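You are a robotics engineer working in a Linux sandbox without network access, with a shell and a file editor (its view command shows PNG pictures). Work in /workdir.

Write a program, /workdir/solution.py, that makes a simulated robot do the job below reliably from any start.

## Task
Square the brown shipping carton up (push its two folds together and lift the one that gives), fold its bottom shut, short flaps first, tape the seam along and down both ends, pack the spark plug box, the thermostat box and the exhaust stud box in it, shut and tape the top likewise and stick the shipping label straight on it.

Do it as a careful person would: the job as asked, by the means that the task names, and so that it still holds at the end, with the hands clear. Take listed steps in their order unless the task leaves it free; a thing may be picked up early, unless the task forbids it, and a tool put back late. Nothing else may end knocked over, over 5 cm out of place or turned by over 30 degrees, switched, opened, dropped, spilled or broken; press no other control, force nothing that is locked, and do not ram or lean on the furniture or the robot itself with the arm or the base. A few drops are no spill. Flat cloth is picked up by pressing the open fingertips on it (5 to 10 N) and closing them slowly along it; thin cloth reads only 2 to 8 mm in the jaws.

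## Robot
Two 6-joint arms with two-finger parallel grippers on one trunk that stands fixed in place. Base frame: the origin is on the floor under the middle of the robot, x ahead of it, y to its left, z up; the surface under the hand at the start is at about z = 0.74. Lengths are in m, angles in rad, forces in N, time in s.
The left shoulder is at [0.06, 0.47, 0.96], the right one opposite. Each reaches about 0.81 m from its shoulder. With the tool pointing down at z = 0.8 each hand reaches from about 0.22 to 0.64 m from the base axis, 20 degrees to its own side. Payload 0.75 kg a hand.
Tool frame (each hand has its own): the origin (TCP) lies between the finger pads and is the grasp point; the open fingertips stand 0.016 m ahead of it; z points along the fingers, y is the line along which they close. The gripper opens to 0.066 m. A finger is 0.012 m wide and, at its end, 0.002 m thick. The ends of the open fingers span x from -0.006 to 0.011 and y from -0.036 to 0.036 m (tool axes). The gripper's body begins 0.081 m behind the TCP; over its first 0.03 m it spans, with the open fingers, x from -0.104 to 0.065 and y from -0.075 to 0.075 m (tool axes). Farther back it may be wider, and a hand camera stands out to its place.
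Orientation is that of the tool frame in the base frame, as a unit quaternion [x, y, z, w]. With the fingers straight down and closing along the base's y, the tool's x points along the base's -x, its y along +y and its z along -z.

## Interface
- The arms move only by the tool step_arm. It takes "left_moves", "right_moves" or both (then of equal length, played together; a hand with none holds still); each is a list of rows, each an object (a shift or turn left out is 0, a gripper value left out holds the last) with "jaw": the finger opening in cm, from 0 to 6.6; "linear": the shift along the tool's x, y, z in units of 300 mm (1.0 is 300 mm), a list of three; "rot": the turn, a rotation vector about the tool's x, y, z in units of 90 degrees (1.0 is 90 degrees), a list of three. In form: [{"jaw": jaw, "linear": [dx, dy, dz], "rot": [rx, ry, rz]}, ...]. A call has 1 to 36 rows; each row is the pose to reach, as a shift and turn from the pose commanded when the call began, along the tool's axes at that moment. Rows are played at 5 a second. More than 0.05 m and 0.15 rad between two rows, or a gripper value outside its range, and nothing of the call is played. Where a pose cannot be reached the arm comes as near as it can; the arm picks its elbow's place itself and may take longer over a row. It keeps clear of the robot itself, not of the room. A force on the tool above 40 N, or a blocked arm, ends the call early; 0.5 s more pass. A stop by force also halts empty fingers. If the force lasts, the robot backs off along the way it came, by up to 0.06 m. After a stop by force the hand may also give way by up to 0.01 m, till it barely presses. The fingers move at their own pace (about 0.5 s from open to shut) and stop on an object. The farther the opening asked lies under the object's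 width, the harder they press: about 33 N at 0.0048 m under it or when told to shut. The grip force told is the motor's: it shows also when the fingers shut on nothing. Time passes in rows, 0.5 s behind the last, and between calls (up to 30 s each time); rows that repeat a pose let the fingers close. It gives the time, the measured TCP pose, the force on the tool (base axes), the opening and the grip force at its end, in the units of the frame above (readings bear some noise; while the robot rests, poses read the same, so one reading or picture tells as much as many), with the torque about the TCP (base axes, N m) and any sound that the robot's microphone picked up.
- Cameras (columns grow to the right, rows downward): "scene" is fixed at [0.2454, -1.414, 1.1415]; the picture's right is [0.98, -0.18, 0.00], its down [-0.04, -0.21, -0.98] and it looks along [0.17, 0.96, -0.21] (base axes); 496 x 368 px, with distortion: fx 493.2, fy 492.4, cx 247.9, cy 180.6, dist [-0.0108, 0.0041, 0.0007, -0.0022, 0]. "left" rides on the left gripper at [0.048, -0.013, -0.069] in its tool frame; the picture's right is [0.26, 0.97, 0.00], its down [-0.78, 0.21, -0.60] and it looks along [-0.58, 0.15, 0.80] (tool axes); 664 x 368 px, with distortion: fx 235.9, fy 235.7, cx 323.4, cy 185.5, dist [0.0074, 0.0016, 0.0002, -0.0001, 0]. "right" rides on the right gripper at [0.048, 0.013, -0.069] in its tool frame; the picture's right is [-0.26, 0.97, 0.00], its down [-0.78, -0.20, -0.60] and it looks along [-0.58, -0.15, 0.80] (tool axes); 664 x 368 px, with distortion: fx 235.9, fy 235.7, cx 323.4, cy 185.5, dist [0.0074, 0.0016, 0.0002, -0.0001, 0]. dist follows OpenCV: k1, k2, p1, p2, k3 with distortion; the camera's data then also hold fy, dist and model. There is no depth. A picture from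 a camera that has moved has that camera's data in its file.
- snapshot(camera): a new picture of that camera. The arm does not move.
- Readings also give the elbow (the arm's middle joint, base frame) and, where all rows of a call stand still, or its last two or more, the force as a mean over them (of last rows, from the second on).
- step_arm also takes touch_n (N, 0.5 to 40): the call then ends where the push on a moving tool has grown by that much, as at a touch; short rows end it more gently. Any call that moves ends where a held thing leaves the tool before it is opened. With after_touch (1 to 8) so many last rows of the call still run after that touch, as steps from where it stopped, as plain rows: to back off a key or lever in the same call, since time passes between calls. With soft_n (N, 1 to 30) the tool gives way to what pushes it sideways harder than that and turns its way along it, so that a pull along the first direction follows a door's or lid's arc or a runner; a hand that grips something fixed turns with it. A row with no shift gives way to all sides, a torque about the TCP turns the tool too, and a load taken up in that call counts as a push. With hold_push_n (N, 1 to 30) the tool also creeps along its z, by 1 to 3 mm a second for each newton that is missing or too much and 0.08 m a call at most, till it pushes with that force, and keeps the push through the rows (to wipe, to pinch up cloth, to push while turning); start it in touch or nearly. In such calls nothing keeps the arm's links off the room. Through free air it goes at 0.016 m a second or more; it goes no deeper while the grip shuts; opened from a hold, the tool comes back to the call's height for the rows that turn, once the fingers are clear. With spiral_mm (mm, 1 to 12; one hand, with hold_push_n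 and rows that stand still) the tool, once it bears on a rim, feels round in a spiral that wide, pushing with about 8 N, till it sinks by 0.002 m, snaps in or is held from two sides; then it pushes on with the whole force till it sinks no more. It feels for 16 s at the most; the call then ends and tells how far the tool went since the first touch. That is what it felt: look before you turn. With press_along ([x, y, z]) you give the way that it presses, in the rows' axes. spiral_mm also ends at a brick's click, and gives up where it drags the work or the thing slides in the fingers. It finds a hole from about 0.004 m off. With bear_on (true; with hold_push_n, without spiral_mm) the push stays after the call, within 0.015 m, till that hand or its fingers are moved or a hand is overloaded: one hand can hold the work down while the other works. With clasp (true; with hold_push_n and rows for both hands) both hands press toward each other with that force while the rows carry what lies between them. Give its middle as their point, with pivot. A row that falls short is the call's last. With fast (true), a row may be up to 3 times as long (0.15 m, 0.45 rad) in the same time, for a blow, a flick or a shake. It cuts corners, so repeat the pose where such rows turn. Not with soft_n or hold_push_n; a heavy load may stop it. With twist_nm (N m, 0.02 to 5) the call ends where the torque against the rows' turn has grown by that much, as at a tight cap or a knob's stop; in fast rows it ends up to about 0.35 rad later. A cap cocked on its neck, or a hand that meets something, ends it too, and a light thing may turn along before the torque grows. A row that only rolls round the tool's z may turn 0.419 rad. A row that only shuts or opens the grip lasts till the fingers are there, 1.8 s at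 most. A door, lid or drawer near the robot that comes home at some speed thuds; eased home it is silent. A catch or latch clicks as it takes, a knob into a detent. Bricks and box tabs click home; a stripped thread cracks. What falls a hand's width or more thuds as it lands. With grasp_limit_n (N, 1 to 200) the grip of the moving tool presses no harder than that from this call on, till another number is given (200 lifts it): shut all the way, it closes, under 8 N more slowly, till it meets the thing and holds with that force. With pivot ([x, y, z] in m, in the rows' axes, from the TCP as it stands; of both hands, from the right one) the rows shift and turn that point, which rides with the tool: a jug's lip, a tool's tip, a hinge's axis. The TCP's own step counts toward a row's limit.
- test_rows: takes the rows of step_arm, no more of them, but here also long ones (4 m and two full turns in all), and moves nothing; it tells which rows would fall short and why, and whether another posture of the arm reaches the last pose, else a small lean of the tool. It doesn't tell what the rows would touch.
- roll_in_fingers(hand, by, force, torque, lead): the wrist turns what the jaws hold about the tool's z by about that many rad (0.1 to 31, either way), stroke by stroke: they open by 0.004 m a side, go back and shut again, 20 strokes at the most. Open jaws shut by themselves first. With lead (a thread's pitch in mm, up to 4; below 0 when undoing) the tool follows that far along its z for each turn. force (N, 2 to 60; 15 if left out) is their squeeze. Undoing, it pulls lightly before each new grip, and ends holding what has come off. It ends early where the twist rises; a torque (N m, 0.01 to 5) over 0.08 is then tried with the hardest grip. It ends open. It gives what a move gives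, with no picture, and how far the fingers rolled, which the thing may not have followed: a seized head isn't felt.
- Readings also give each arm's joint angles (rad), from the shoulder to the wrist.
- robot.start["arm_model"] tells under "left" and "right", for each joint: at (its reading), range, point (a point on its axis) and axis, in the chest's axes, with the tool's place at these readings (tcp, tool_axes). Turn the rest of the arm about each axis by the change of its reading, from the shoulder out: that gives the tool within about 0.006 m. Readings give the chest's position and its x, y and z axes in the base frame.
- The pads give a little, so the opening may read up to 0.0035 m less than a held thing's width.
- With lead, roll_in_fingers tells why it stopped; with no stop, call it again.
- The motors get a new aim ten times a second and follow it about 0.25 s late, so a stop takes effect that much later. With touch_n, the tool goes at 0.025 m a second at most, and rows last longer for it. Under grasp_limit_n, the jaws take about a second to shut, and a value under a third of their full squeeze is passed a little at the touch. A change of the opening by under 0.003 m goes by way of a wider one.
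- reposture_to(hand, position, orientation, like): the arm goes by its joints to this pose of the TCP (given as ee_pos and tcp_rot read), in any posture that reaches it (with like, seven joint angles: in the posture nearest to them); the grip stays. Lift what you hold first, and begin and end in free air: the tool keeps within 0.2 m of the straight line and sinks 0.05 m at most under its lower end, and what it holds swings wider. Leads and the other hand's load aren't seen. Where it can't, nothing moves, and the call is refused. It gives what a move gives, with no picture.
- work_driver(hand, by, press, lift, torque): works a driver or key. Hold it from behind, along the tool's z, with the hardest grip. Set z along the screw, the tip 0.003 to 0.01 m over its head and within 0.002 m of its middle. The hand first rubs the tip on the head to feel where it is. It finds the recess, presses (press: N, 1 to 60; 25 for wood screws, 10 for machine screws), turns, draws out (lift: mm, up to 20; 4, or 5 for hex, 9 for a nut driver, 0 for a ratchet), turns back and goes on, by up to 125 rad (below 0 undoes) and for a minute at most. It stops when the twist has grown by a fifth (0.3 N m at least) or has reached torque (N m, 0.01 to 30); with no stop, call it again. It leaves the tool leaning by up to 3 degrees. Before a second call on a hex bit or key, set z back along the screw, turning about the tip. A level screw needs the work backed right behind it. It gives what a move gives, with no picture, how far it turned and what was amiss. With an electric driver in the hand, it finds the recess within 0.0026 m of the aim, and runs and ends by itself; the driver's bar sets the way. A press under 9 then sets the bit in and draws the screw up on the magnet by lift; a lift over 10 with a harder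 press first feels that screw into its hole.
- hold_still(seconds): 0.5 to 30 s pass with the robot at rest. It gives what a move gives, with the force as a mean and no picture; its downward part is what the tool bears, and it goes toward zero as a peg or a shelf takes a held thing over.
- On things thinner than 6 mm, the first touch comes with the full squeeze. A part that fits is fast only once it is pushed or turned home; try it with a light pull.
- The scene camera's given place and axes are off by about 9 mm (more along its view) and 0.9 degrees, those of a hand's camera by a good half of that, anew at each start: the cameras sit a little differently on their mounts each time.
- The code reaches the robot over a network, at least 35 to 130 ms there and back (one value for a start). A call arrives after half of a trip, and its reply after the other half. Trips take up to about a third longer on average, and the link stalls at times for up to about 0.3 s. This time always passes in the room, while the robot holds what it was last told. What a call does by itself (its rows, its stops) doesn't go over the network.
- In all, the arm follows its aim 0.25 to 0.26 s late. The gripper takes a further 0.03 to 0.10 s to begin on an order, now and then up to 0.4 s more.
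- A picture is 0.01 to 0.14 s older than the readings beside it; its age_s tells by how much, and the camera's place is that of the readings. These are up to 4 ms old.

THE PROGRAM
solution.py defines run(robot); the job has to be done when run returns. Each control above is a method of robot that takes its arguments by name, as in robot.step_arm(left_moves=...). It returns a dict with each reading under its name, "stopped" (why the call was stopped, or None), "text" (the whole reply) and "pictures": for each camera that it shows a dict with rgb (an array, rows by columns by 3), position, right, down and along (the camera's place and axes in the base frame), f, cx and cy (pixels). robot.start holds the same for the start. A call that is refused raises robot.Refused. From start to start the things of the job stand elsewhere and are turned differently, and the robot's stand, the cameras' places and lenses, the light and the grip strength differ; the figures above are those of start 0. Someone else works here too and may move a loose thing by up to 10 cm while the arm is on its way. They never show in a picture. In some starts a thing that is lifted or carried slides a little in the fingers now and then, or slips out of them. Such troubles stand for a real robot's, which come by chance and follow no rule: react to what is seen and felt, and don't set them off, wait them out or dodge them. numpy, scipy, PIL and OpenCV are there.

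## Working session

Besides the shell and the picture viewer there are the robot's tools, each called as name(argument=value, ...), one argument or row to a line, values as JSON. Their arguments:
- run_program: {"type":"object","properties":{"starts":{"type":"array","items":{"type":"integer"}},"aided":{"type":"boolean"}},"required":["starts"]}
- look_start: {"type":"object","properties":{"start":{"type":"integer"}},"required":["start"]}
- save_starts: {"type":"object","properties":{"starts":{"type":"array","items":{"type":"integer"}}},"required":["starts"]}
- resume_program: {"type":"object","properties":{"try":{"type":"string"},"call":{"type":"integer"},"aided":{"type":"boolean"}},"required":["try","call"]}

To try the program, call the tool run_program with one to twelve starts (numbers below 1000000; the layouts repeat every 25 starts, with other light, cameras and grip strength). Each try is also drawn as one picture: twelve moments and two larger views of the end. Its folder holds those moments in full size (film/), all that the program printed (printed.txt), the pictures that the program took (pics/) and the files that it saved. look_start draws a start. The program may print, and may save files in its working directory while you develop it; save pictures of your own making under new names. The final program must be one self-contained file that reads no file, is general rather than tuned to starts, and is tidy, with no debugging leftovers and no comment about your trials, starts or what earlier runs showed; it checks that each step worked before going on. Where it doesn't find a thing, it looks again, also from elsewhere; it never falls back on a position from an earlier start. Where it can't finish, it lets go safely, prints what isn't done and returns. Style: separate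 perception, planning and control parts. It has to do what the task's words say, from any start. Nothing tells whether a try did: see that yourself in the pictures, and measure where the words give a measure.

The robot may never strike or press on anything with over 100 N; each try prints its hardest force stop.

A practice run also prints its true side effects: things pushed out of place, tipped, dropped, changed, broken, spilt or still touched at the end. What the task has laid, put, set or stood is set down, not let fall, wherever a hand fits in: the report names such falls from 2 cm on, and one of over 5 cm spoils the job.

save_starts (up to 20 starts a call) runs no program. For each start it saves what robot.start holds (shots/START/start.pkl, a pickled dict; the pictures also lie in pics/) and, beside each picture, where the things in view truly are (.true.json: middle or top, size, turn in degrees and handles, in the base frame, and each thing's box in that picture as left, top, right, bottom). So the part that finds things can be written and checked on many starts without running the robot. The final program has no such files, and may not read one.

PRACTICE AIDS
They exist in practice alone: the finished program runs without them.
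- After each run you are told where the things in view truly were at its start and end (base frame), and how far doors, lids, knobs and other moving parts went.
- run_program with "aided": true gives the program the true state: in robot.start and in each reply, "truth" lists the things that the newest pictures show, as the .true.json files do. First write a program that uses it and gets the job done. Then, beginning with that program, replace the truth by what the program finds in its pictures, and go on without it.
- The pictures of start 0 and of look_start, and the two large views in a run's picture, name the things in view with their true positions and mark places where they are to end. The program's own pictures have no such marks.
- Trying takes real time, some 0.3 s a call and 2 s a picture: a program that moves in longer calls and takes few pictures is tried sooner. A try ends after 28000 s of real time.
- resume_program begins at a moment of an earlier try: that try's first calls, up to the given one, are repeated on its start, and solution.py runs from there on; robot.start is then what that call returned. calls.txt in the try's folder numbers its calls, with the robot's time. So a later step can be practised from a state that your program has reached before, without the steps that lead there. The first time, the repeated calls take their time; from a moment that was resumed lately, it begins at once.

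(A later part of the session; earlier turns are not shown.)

View /workdir/v/a.png

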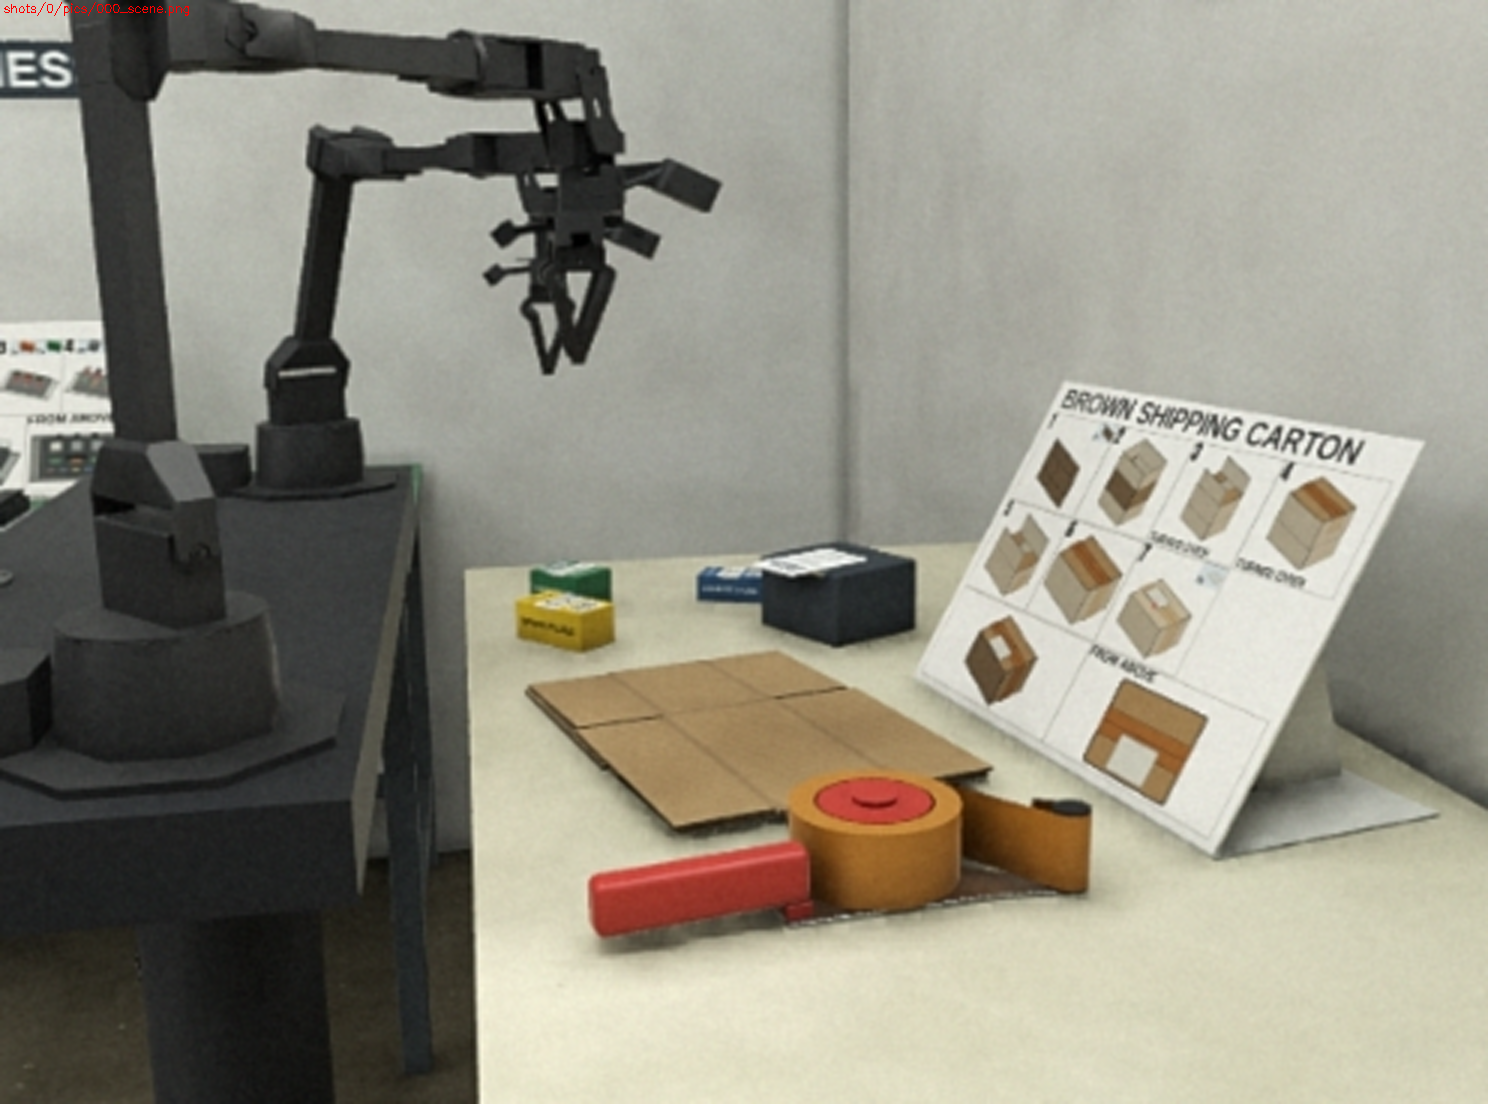

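View /workdir/v/b.png

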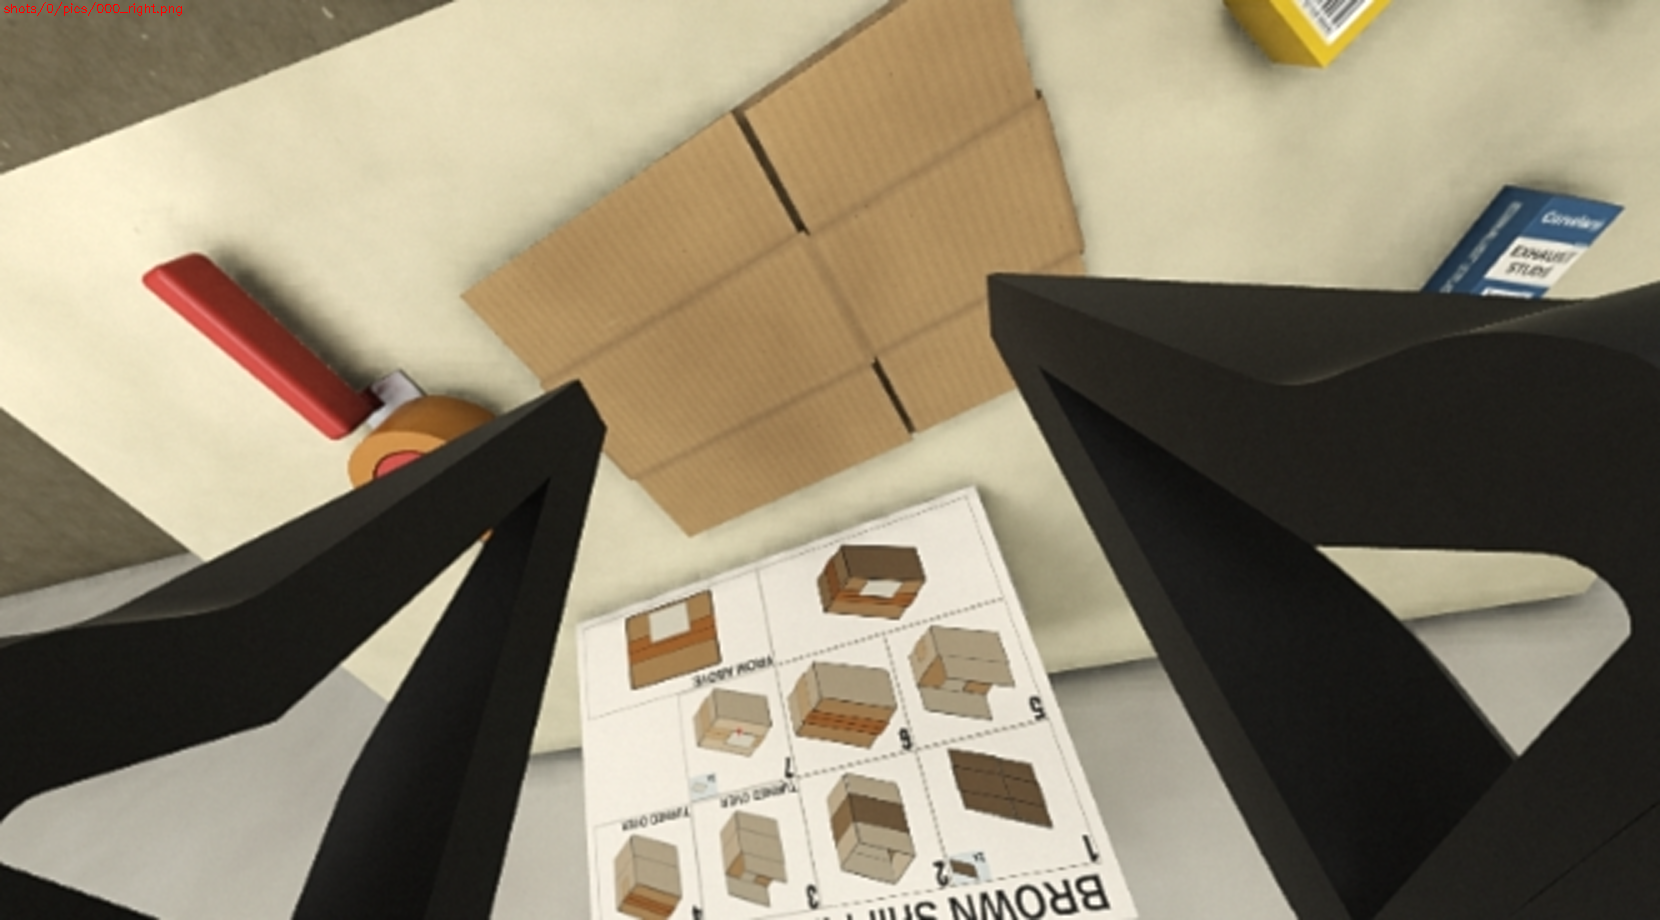

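View /workdir/v/c.png

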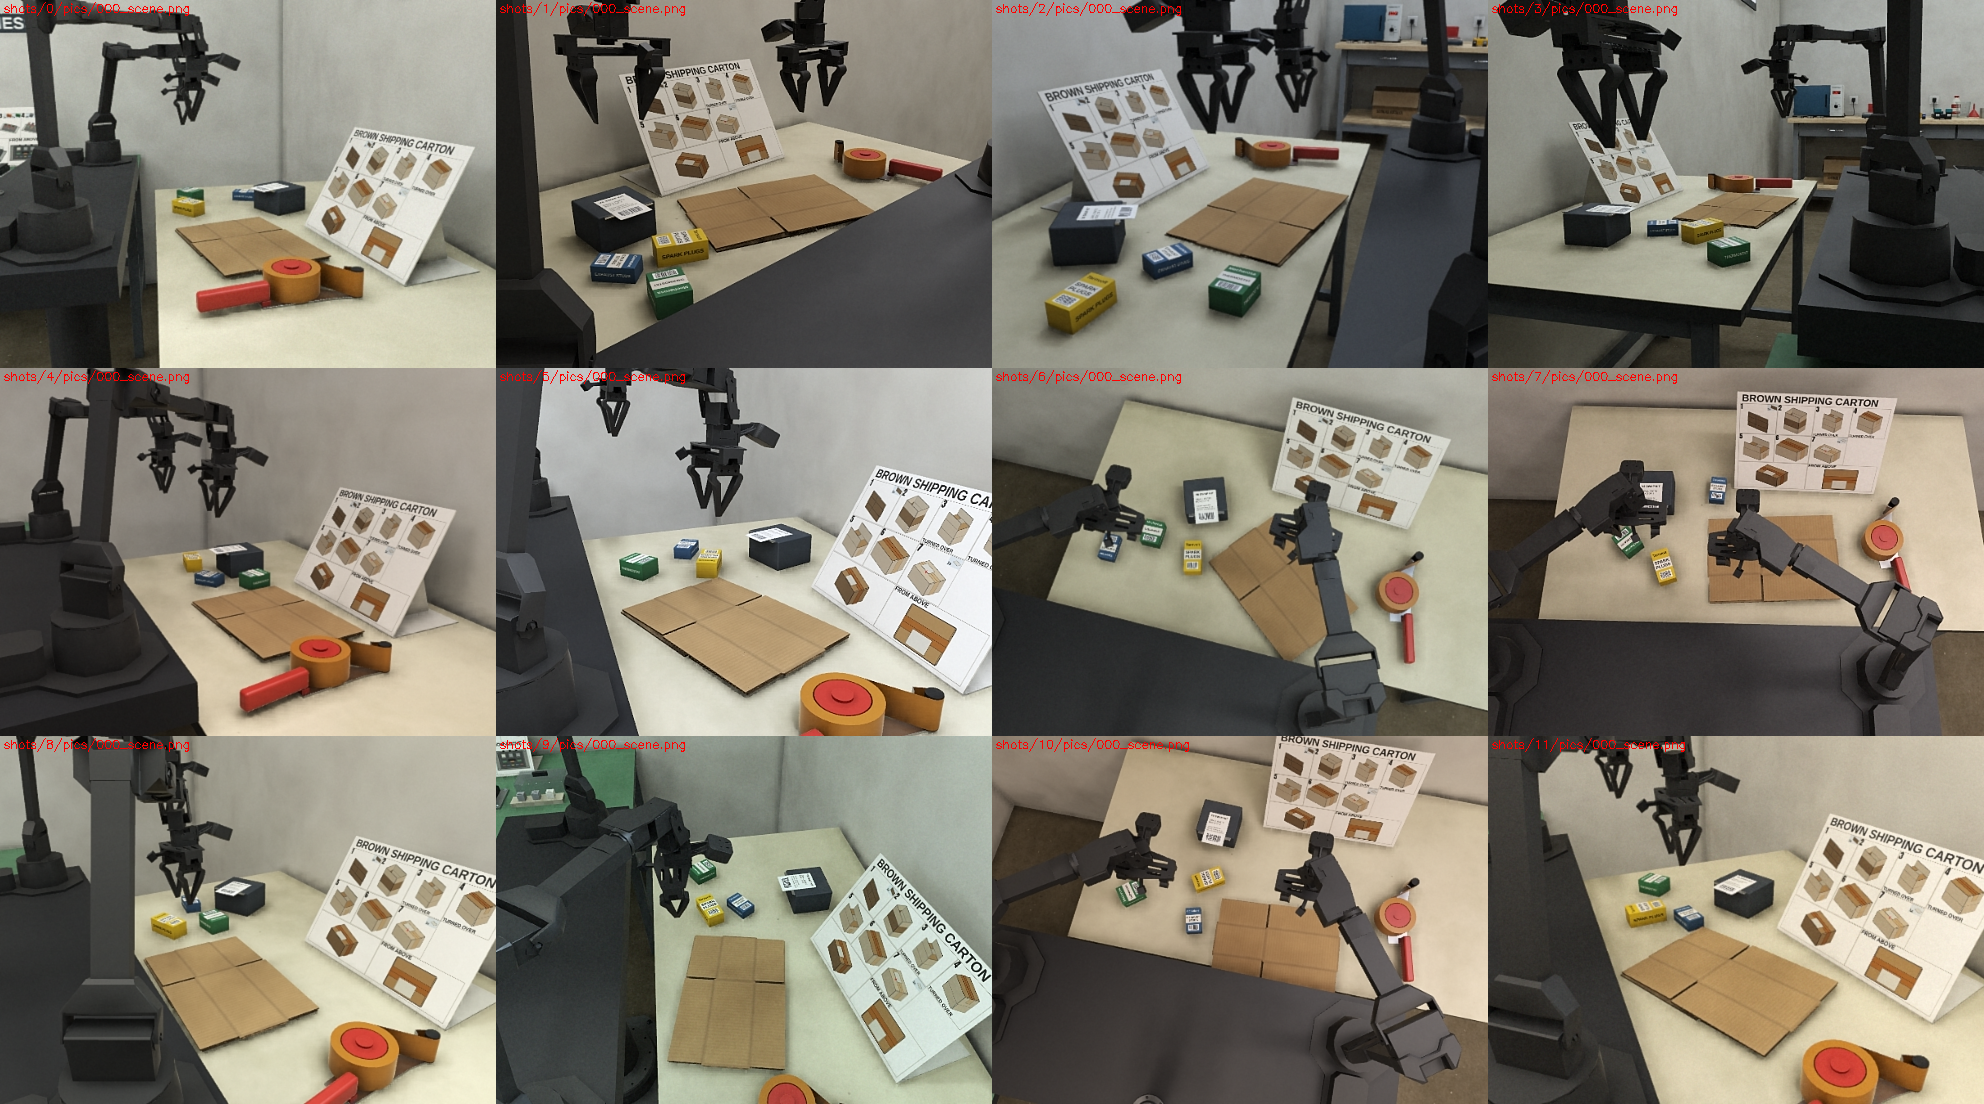

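View /workdir/v/d.png

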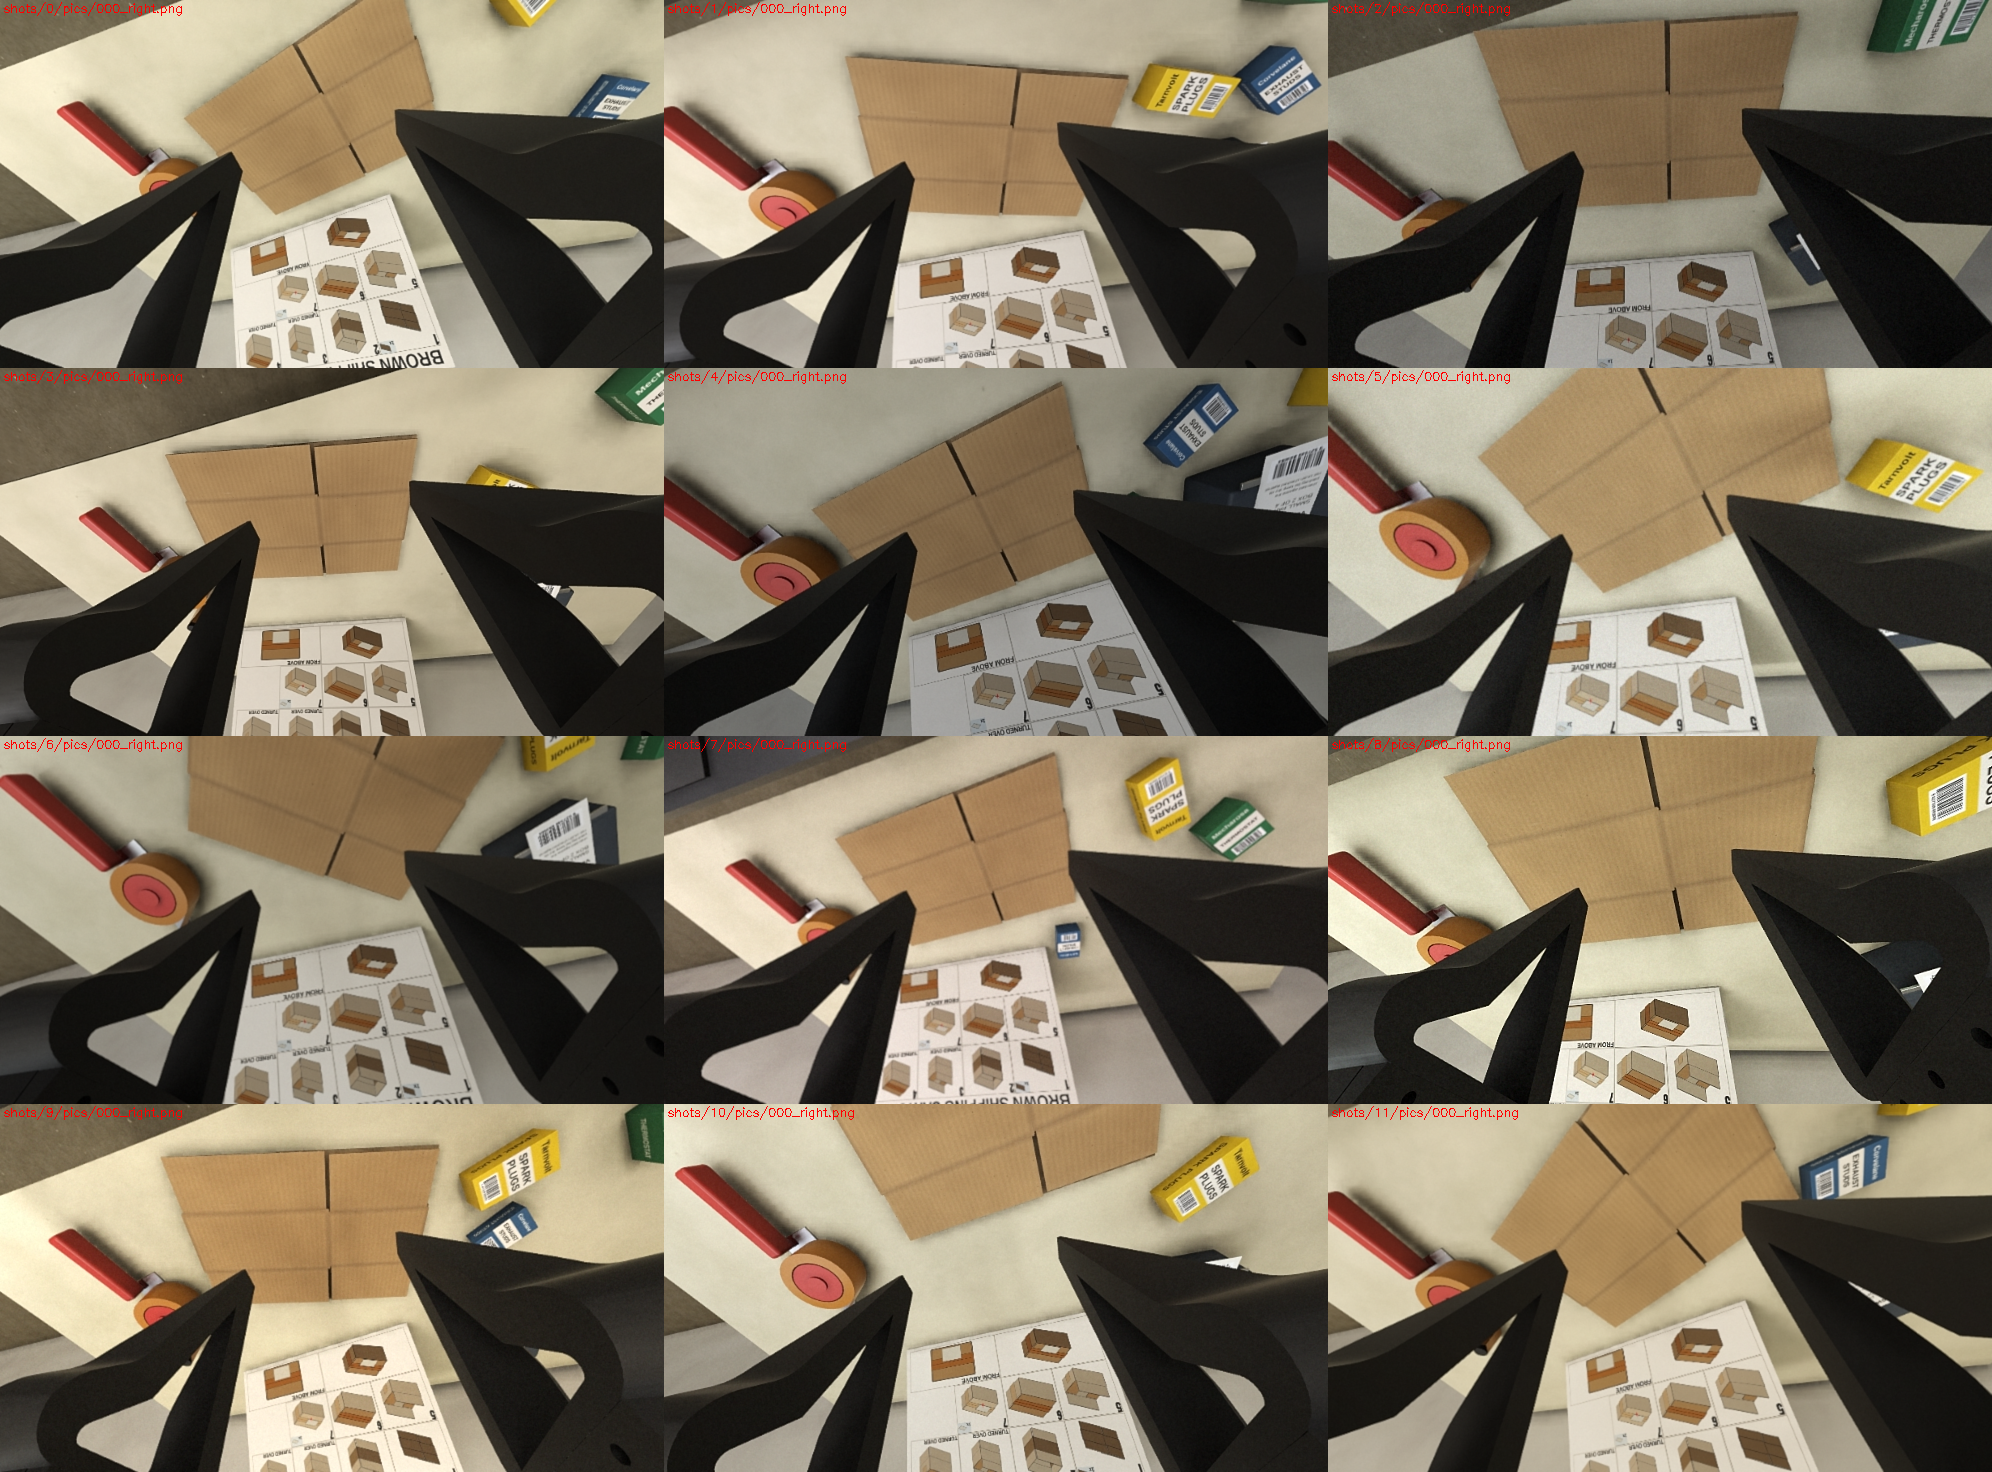

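View /workdir/v/e.png

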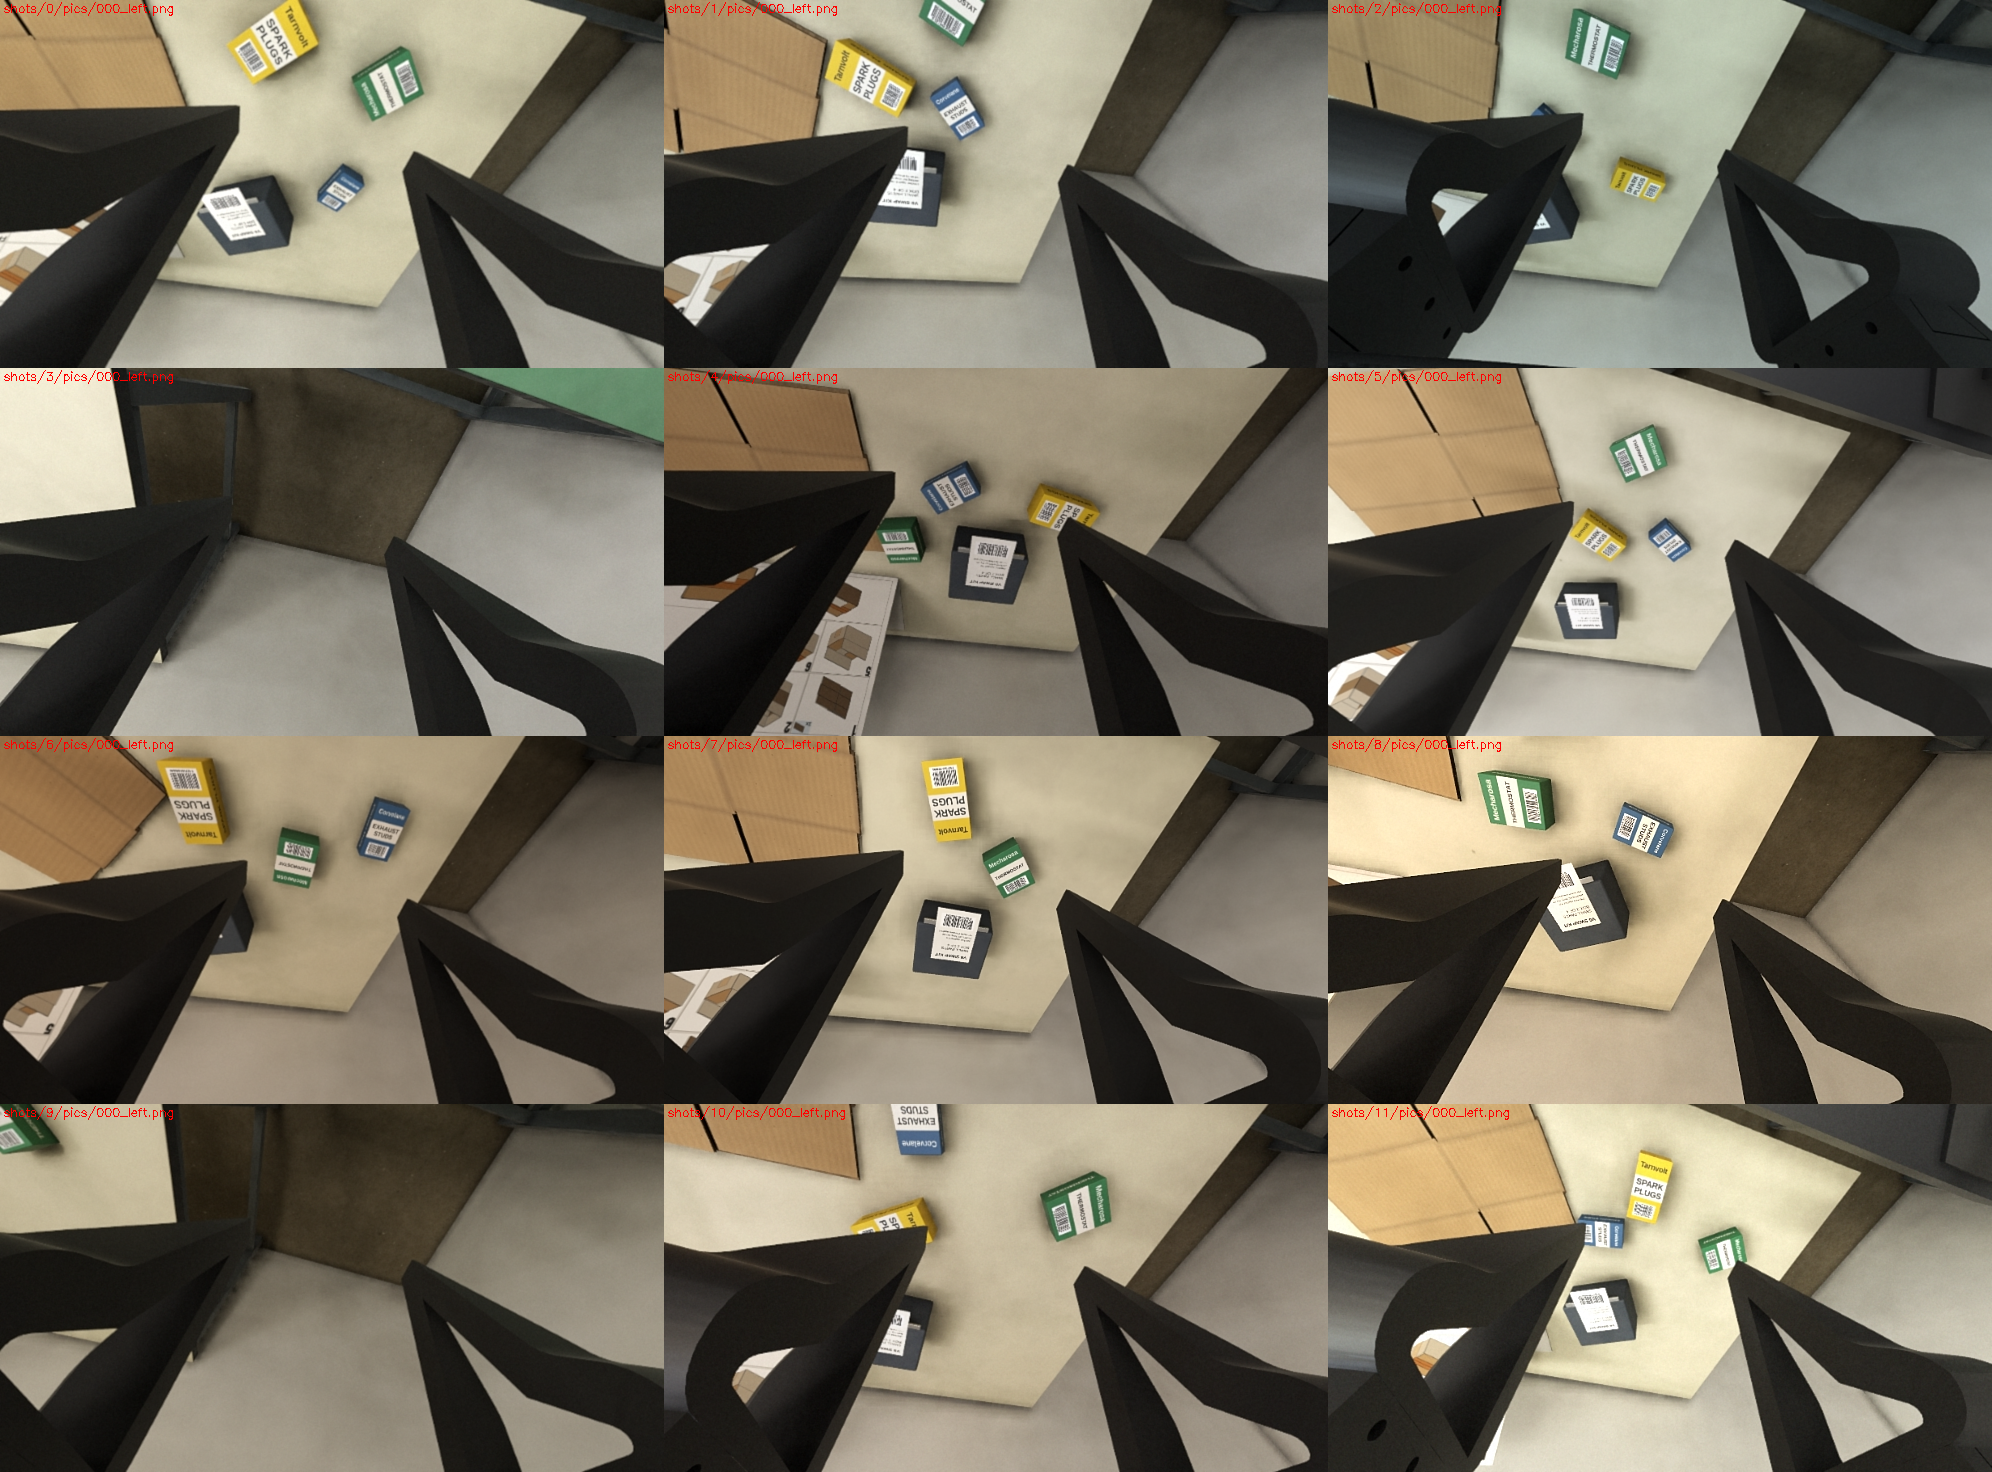

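```bash
cd /workdir; cat > tab.py <<'E'
import pickle,json,numpy as np
def truth(i):
    d={}
    for c in ['scene','right','left']:
        t=json.load(open(f'shots/{i}/pics/000_{c}.true.json'))
        for k,v in t.items():
            if isinstance(v,list):
                for x in v: d[x['name'].replace('brown shipping ','')]=x
    return d
if __name__=='__main__':
  names=set()
  for i in range(25):
    s=pickle.load(open(f'shots/{i}/start.pkl','rb')); d=truth(i); names|=set(d)
    def f(n):
        if n not in d: return '-'
        x=d[n]; return '%.2f,%.2f,%d'%(x['centre'][0],x['centre'][1],x.get('yaw',0))
    print(i,'C',f('carton'),d['carton']['size'],d['carton']['foot_top_z'][0],d.get('carton inside',{}).get('size'),'F',f('label feeder'),'|',f('spark plug box'),f('thermostat box'),f('exhaust stud box'),'ch',s['chest position'][2],'sc',np.round(s['pictures']['scene']['position'],2),'f',s['pictures']['left']['f'], s['arm_model']['left']['point'][1])
  print(names)
  for i in range(25):
    d=truth(i)
    for n in d:
        if 'tape' in n or 'gun' in n: print(i,d[n])
  print(set(str((n,truth(i)[n]['size'])) for i in range(25) for n in truth(i) if 'size' in truth(i)[n]))
E
python3 tab.py
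```

```text
0 C 0.44,-0.21,-77 [0.22, 0.101, 0.004] 0.74 [0.208, 0.138] F 0.61,0.01,-63 | 0.34,0.03,40 0.35,0.18,-137 0.53,0.16,66 ch 0.9599 sc [ 0.25 -1.41  1.14] f 235.9 [0.06, 0.47, 0.0]
1 C 0.47,-0.11,-109 [0.22, 0.101, 0.004] 0.74 [0.208, 0.138] F 0.57,0.13,-90 | 0.41,0.09,157 0.31,0.18,69 0.44,0.20,131 ch 0.9599 sc [-0.23  0.54  1.19] f 235.9 [0.06, 0.47, 0.0]
2 C 0.42,-0.08,-101 [0.22, 0.101, 0.004] 0.74 [0.208, 0.138] F 0.66,0.10,-66 | 0.55,0.28,171 0.35,0.17,173 0.49,0.12,145 ch 0.9601 sc [0.12 0.78 1.17] f 235.9 [0.06, 0.47, 0.0]Traceback (most recent call last):
  File "/workdir/tab.py", line 17, in <module>
    print(i,'C',f('carton'),d['carton']['size'],d['carton']['foot_top_z'][0],d.get('carton inside',{}).get('size'),'F',f('label feeder'),'|',f('spark plug box'),f('thermostat box'),f('exhaust stud box'),'ch',s['chest position'][2],'sc',np.round(s['pictures']['scene']['position'],2),'f',s['pictures']['left']['f'], s['arm_model']['left']['point'][1])
                            ~^^^^^^^^^^
KeyError: 'carton'
```

```bash
cd /workdir; sed -i "s/d\['carton'\]\['size'\],d\['carton'\]\['foot_top_z'\]\[0\],d.get('carton inside',{}).get('size'),//; s/,'ch',s\['chest position'\]\[2\]//; s/, s\['arm_model'\]\['left'\]\['point'\]\[1\])/)/" tab.py; python3 tab.py; python3 -c "
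import pickle,numpy as np
from scipy.spatial.transform import Rotation as Ro
np.set_printoptions(precision=3,suppress=True)
for i in range(25):
    s=pickle.load(open(f'shots/{i}/start.pkl','rb'))
    o=[i]
    for h in ['left','right']:
        p=s['pictures'][h];R=Ro.from_quat(s[h+'_tcp_rot']).as_matrix();t=np.array(s[h+'_ee_pos'])
        o+=[t]
        if h=='right': o+=[R.T@(p['position']-t),R.T@p['along'],p['f'],p['cx'],p['cy'],p['rgb'].shape[:2]]
    print(*o, s['pictures']['scene']['f'],s['pictures']['scene']['rgb'].shape[:2])
"
```

```text
0 C 0.44,-0.21,-77 F 0.61,0.01,-63 | 0.34,0.03,40 0.35,0.18,-137 0.53,0.16,66 sc [ 0.25 -1.41  1.14] f 235.9
1 C 0.47,-0.11,-109 F 0.57,0.13,-90 | 0.41,0.09,157 0.31,0.18,69 0.44,0.20,131 sc [-0.23  0.54  1.19] f 235.9
2 C 0.42,-0.08,-101 F 0.66,0.10,-66 | 0.55,0.28,171 0.35,0.17,173 0.49,0.12,145 sc [0.12 0.78 1.17] f 235.9
3 C - F - | 0.47,0.07,150 0.37,0.21,140 0.58,0.05,-68 sc [0.11 1.15 1.08] f 235.9
4 C 0.48,-0.17,-87 F 0.57,0.13,-90 | 0.45,0.23,-10 0.55,-0.02,-78 0.44,0.06,-145 sc [-0.01 -1.18  1.19] f 235.9
5 C 0.38,-0.13,-70 F - | 0.46,0.07,153 0.30,0.12,37 0.44,0.21,-33 sc [ 0.12 -0.95  1.18] f 235.9
6 C 0.44,-0.25,-129 F 0.58,-0.04,-70 | 0.41,-0.04,-76 0.45,0.09,-90 0.38,0.20,91 sc [-0.01 -0.3   2.11] f 235.9
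7 C 0.38,-0.14,-87 F 0.56,0.14,-89 | 0.35,0.10,-70 0.42,0.20,133 0.59,-0.05,-95 sc [-0.06 -0.1   2.07] f 235.9
8 C 0.35,-0.06,-91 F - | 0.33,0.17,22 0.45,0.13,-173 0.45,0.30,-9 sc [ 0.02 -0.84  1.27] f 235.9
9 C - F - | 0.41,0.10,18 0.40,0.28,118 0.50,0.11,32 sc [ 0.37 -0.7   1.56] f 235.9
10 C 0.28,-0.17,-86 F 0.62,0.00,-92 | 0.44,0.00,32 0.35,0.22,39 0.31,0.01,-75 sc [ 0.09 -0.17  1.85] f 235.9
11 C 0.36,-0.14,-63 F - | 0.31,0.11,92 0.37,0.27,39 0.40,0.06,11 sc [ 0.12 -0.86  1.28] f 235.9
12 C 0.34,-0.15,-61 F 0.58,0.16,-89 | 0.56,0.02,13 0.47,0.19,-84 0.41,0.06,167 sc [ 0.09 -0.91  1.1 ] f 235.9
13 C 0.41,-0.11,-58 F - | 0.43,0.26,-136 0.34,0.10,37 0.49,0.10,47 sc [ 0.22 -0.93  1.16] f 235.9
14 C 0.38,-0.10,-72 F - | 0.41,0.13,-172 0.34,0.24,-13 0.56,0.06,36 sc [ 0.07 -0.84  1.13] f 235.9
15 C 0.39,-0.14,-109 F 0.53,0.06,-90 | 0.39,0.22,22 0.29,0.26,175 0.37,0.05,-131 sc [0.09 0.11 1.76] f 235.9
16 C 0.39,-0.14,-95 F 0.57,0.13,-90 | 0.40,0.22,12 0.30,0.08,145 0.45,0.01,71 sc [0.12 0.74 1.26] f 235.9
17 C 0.51,-0.04,-85 F 0.62,0.22,-93 | 0.31,0.12,139 0.35,0.35,-165 0.47,0.13,-38 sc [ 0.12 -0.75  1.29] f 235.9
18 C 0.39,-0.10,-81 F - | 0.31,0.13,-174 0.46,0.28,-110 0.45,0.12,39 sc [-0.01 -1.24  1.21] f 235.9
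19 C 0.38,-0.13,-104 F - | 0.56,-0.03,11 0.33,0.22,-18 0.30,0.05,-148 sc [ 0.1  -0.95  1.1 ] f 235.9
20 C 0.39,-0.12,-90 F 0.57,0.13,-90 | 0.38,0.03,-97 0.31,0.23,28 0.39,0.16,-167 sc [-0.   -0.23  2.11] f 235.9
21 C 0.40,-0.24,-69 F 0.55,0.05,-115 | 0.33,-0.01,-57 0.40,0.11,29 0.36,0.21,84 sc [ 0.09 -0.95  1.05] f 235.9
22 C - F 0.64,0.11,-110 | 0.33,-0.00,-92 0.43,0.04,0 0.33,-0.17,59 sc [ 0.11 -0.97  1.09] f 235.9
23 C - F 0.50,0.33,-68 | 0.36,0.24,179 0.32,0.38,-68 0.47,0.14,150 sc [ 0.32 -0.8   1.25] f 235.9
24 C 0.47,-0.16,-89 F - | 0.37,0.08,50 0.49,0.18,134 0.50,0.05,110 sc [0.06 0.91 1.68] f 235.9
{'carton right bottom flap', 'thermostat box', 'carton left wall', 'carton back wall', 'red tape gun', 'carton', 'carton front top flap', 'carton right top flap', 'carton front bottom flap', 'carton left bottom flap', 'carton back bottom flap', 'spark plug box', 'leaflet', 'carton inside', 'shipping label', 'label feeder', 'carton back top flap', 'carton left top flap', 'exhaust stud box', 'carton right wall'}
6 {'name': 'red tape gun', 'centre': [0.404, -0.636, 0.769], 'size': [0.307, 0.125, 0.058], 'yaw': 10.0, 'tilt': 0, 'foot_top_z': [0.74, 0.798], 'handles': [[0.315, -0.669, 0.769]]}
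10 {'name': 'red tape gun', 'centre': [0.404, -0.586, 0.769], 'size': [0.307, 0.125, 0.058], 'yaw': 10.0, 'tilt': 0, 'foot_top_z': [0.74, 0.798], 'handles': [[0.315, -0.619, 0.769]]}
24 {'name': 'red tape gun', 'centre': [0.504, -0.536, 0.769], 'size': [0.307, 0.125, 0.058], 'yaw': 10.0, 'tilt': 0, 'foot_top_z': [0.74, 0.798], 'handles': [[0.415, -0.569, 0.769]]}
{"('label feeder', [0.12, 0.118, 0.075])", "('exhaust stud box', [0.045, 0.075, 0.03])", "('carton', [0.22, 0.101, 0.004])", "('thermostat box', [0.056, 0.07, 0.04])", "('leaflet', [0.42, 0.193, 0.265])", "('shipping label', [0.064, 0.1, 0.0])", "('red tape gun', [0.307, 0.125, 0.058])", "('carton inside', [0.208, 0.138])", "('spark plug box', [0.048, 0.092, 0.04])"}
0 [0.34  0.101 1.018] [ 0.34  -0.244  1.059] [ 0.048  0.012 -0.07 ] [-0.575 -0.152  0.804] 235.9 323.4 185.5 (368, 664) 493.2 (368, 496)
1 [0.368 0.199 1.039] [ 0.321 -0.148  1.009] [ 0.049  0.014 -0.071] [-0.576 -0.152  0.803] 235.9 323.4 185.5 (368, 664) 493.2 (368, 496)
2 [0.346 0.235 1.045] [ 0.333 -0.12   0.999] [ 0.048  0.012 -0.07 ] [-0.577 -0.152  0.803] 235.9 323.4 185.5 (368, 664) 493.2 (368, 496)
3 [0.341 0.701 1.044] [ 0.318 -0.156  1.037] [ 0.048  0.011 -0.07 ] [-0.577 -0.151  0.803] 235.9 323.4 185.5 (368, 664) 493.2 (368, 496)
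4 [0.338 0.106 1.025] [ 0.377 -0.182  1.004] [ 0.048  0.012 -0.07 ] [-0.577 -0.153  0.803] 235.9 323.4 185.5 (368, 664) 493.2 (368, 496)
5 [0.265 0.12  1.079] [ 0.376 -0.182  0.978] [ 0.049  0.012 -0.071] [-0.577 -0.154  0.802] 235.9 323.4 185.5 (368, 664) 476.9 (368, 496)
6 [0.341 0.095 1.03 ] [ 0.399 -0.329  1.042] [ 0.047  0.013 -0.07 ] [-0.577 -0.15   0.803] 235.9 323.4 185.5 (368, 664) 493.2 (368, 496)
7 [0.335 0.114 1.041] [ 0.263 -0.122  1.071] [ 0.048  0.014 -0.071] [-0.577 -0.153  0.802] 235.9 323.4 185.5 (368, 664) 493.2 (368, 496)
8 [0.4   0.292 1.035] [ 0.281 -0.068  0.95 ] [ 0.048  0.014 -0.07 ] [-0.576 -0.154  0.803] 235.9 323.4 185.5 (368, 664) 423.7 (368, 496)
9 [0.314 0.732 1.063] [ 0.33  -0.129  1.03 ] [ 0.047  0.013 -0.071] [-0.578 -0.152  0.802] 235.9 323.4 185.5 (368, 664) 391.7 (368, 496)
10 [0.339 0.102 0.997] [ 0.351 -0.27   1.032] [ 0.049  0.012 -0.071] [-0.576 -0.151  0.804] 235.9 323.4 185.5 (368, 664) 380.4 (368, 496)
11 [0.269 0.108 1.075] [ 0.321 -0.15   1.014] [ 0.049  0.013 -0.071] [-0.576 -0.154  0.803] 235.9 323.4 185.5 (368, 664) 447.2 (368, 496)
12 [0.33 0.13 1.  ] [ 0.305 -0.18   1.077] [ 0.049  0.013 -0.07 ] [-0.577 -0.154  0.802] 235.9 323.4 185.5 (368, 664) 493.2 (368, 496)
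13 [0.27  0.107 1.072] [ 0.276 -0.088  1.069] [ 0.049  0.012 -0.07 ] [-0.577 -0.152  0.803] 235.9 323.4 185.5 (368, 664) 436.8 (368, 496)
14 [0.267 0.115 1.063] [ 0.341 -0.094  0.979] [ 0.048  0.014 -0.07 ] [-0.576 -0.153  0.803] 235.9 323.4 185.5 (368, 664) 493.2 (368, 496)
15 [0.332 0.122 0.987] [ 0.314 -0.165  1.048] [ 0.049  0.014 -0.071] [-0.577 -0.155  0.802] 235.9 323.4 185.5 (368, 664) 321.0 (368, 496)
16 [0.326 0.138 1.018] [ 0.319 -0.154  1.025] [ 0.047  0.013 -0.071] [-0.578 -0.152  0.802] 235.9 323.4 185.5 (368, 664) 493.2 (368, 496)
17 [0.389 0.285 0.981] [ 0.338 -0.106  0.976] [ 0.047  0.013 -0.07 ] [-0.576 -0.153  0.803] 235.9 323.4 185.5 (368, 664) 479.5 (368, 496)
18 [0.372 0.191 0.996] [ 0.281 -0.071  0.949] [ 0.049  0.014 -0.07 ] [-0.577 -0.151  0.802] 235.9 323.4 185.5 (368, 664) 493.2 (368, 496)
19 [0.273 0.098 1.058] [ 0.27  -0.105  1.06 ] [ 0.047  0.014 -0.071] [-0.578 -0.154  0.801] 235.9 323.4 185.5 (368, 664) 493.2 (368, 496)
20 [0.31  0.172 1.066] [ 0.381 -0.172  0.993] [ 0.048  0.013 -0.07 ] [-0.576 -0.154  0.803] 235.9 323.4 185.5 (368, 664) 493.2 (368, 496)
21 [0.349 0.062 1.035] [ 0.373 -0.28   1.074] [ 0.047  0.013 -0.07 ] [-0.576 -0.152  0.803] 235.9 323.4 185.5 (368, 664) 470.5 (368, 496)
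22 [0.345 0.079 1.015] [ 0.431 -0.255  1.003] [ 0.047  0.014 -0.071] [-0.576 -0.154  0.803] 235.9 323.4 185.5 (368, 664) 493.2 (368, 496)
23 [0.428 0.285 0.981] [ 0.349 -0.06   0.989] [ 0.047  0.013 -0.071] [-0.576 -0.154  0.803] 235.9 323.4 185.5 (368, 664) 387.6 (368, 496)
24 [0.421 0.763 0.952] [ 0.363 -0.207  1.004] [ 0.048  0.012 -0.07 ] [-0.577 -0.153  0.803] 235.9 323.4 185.5 (368, 664) 370.2 (368, 496)
```

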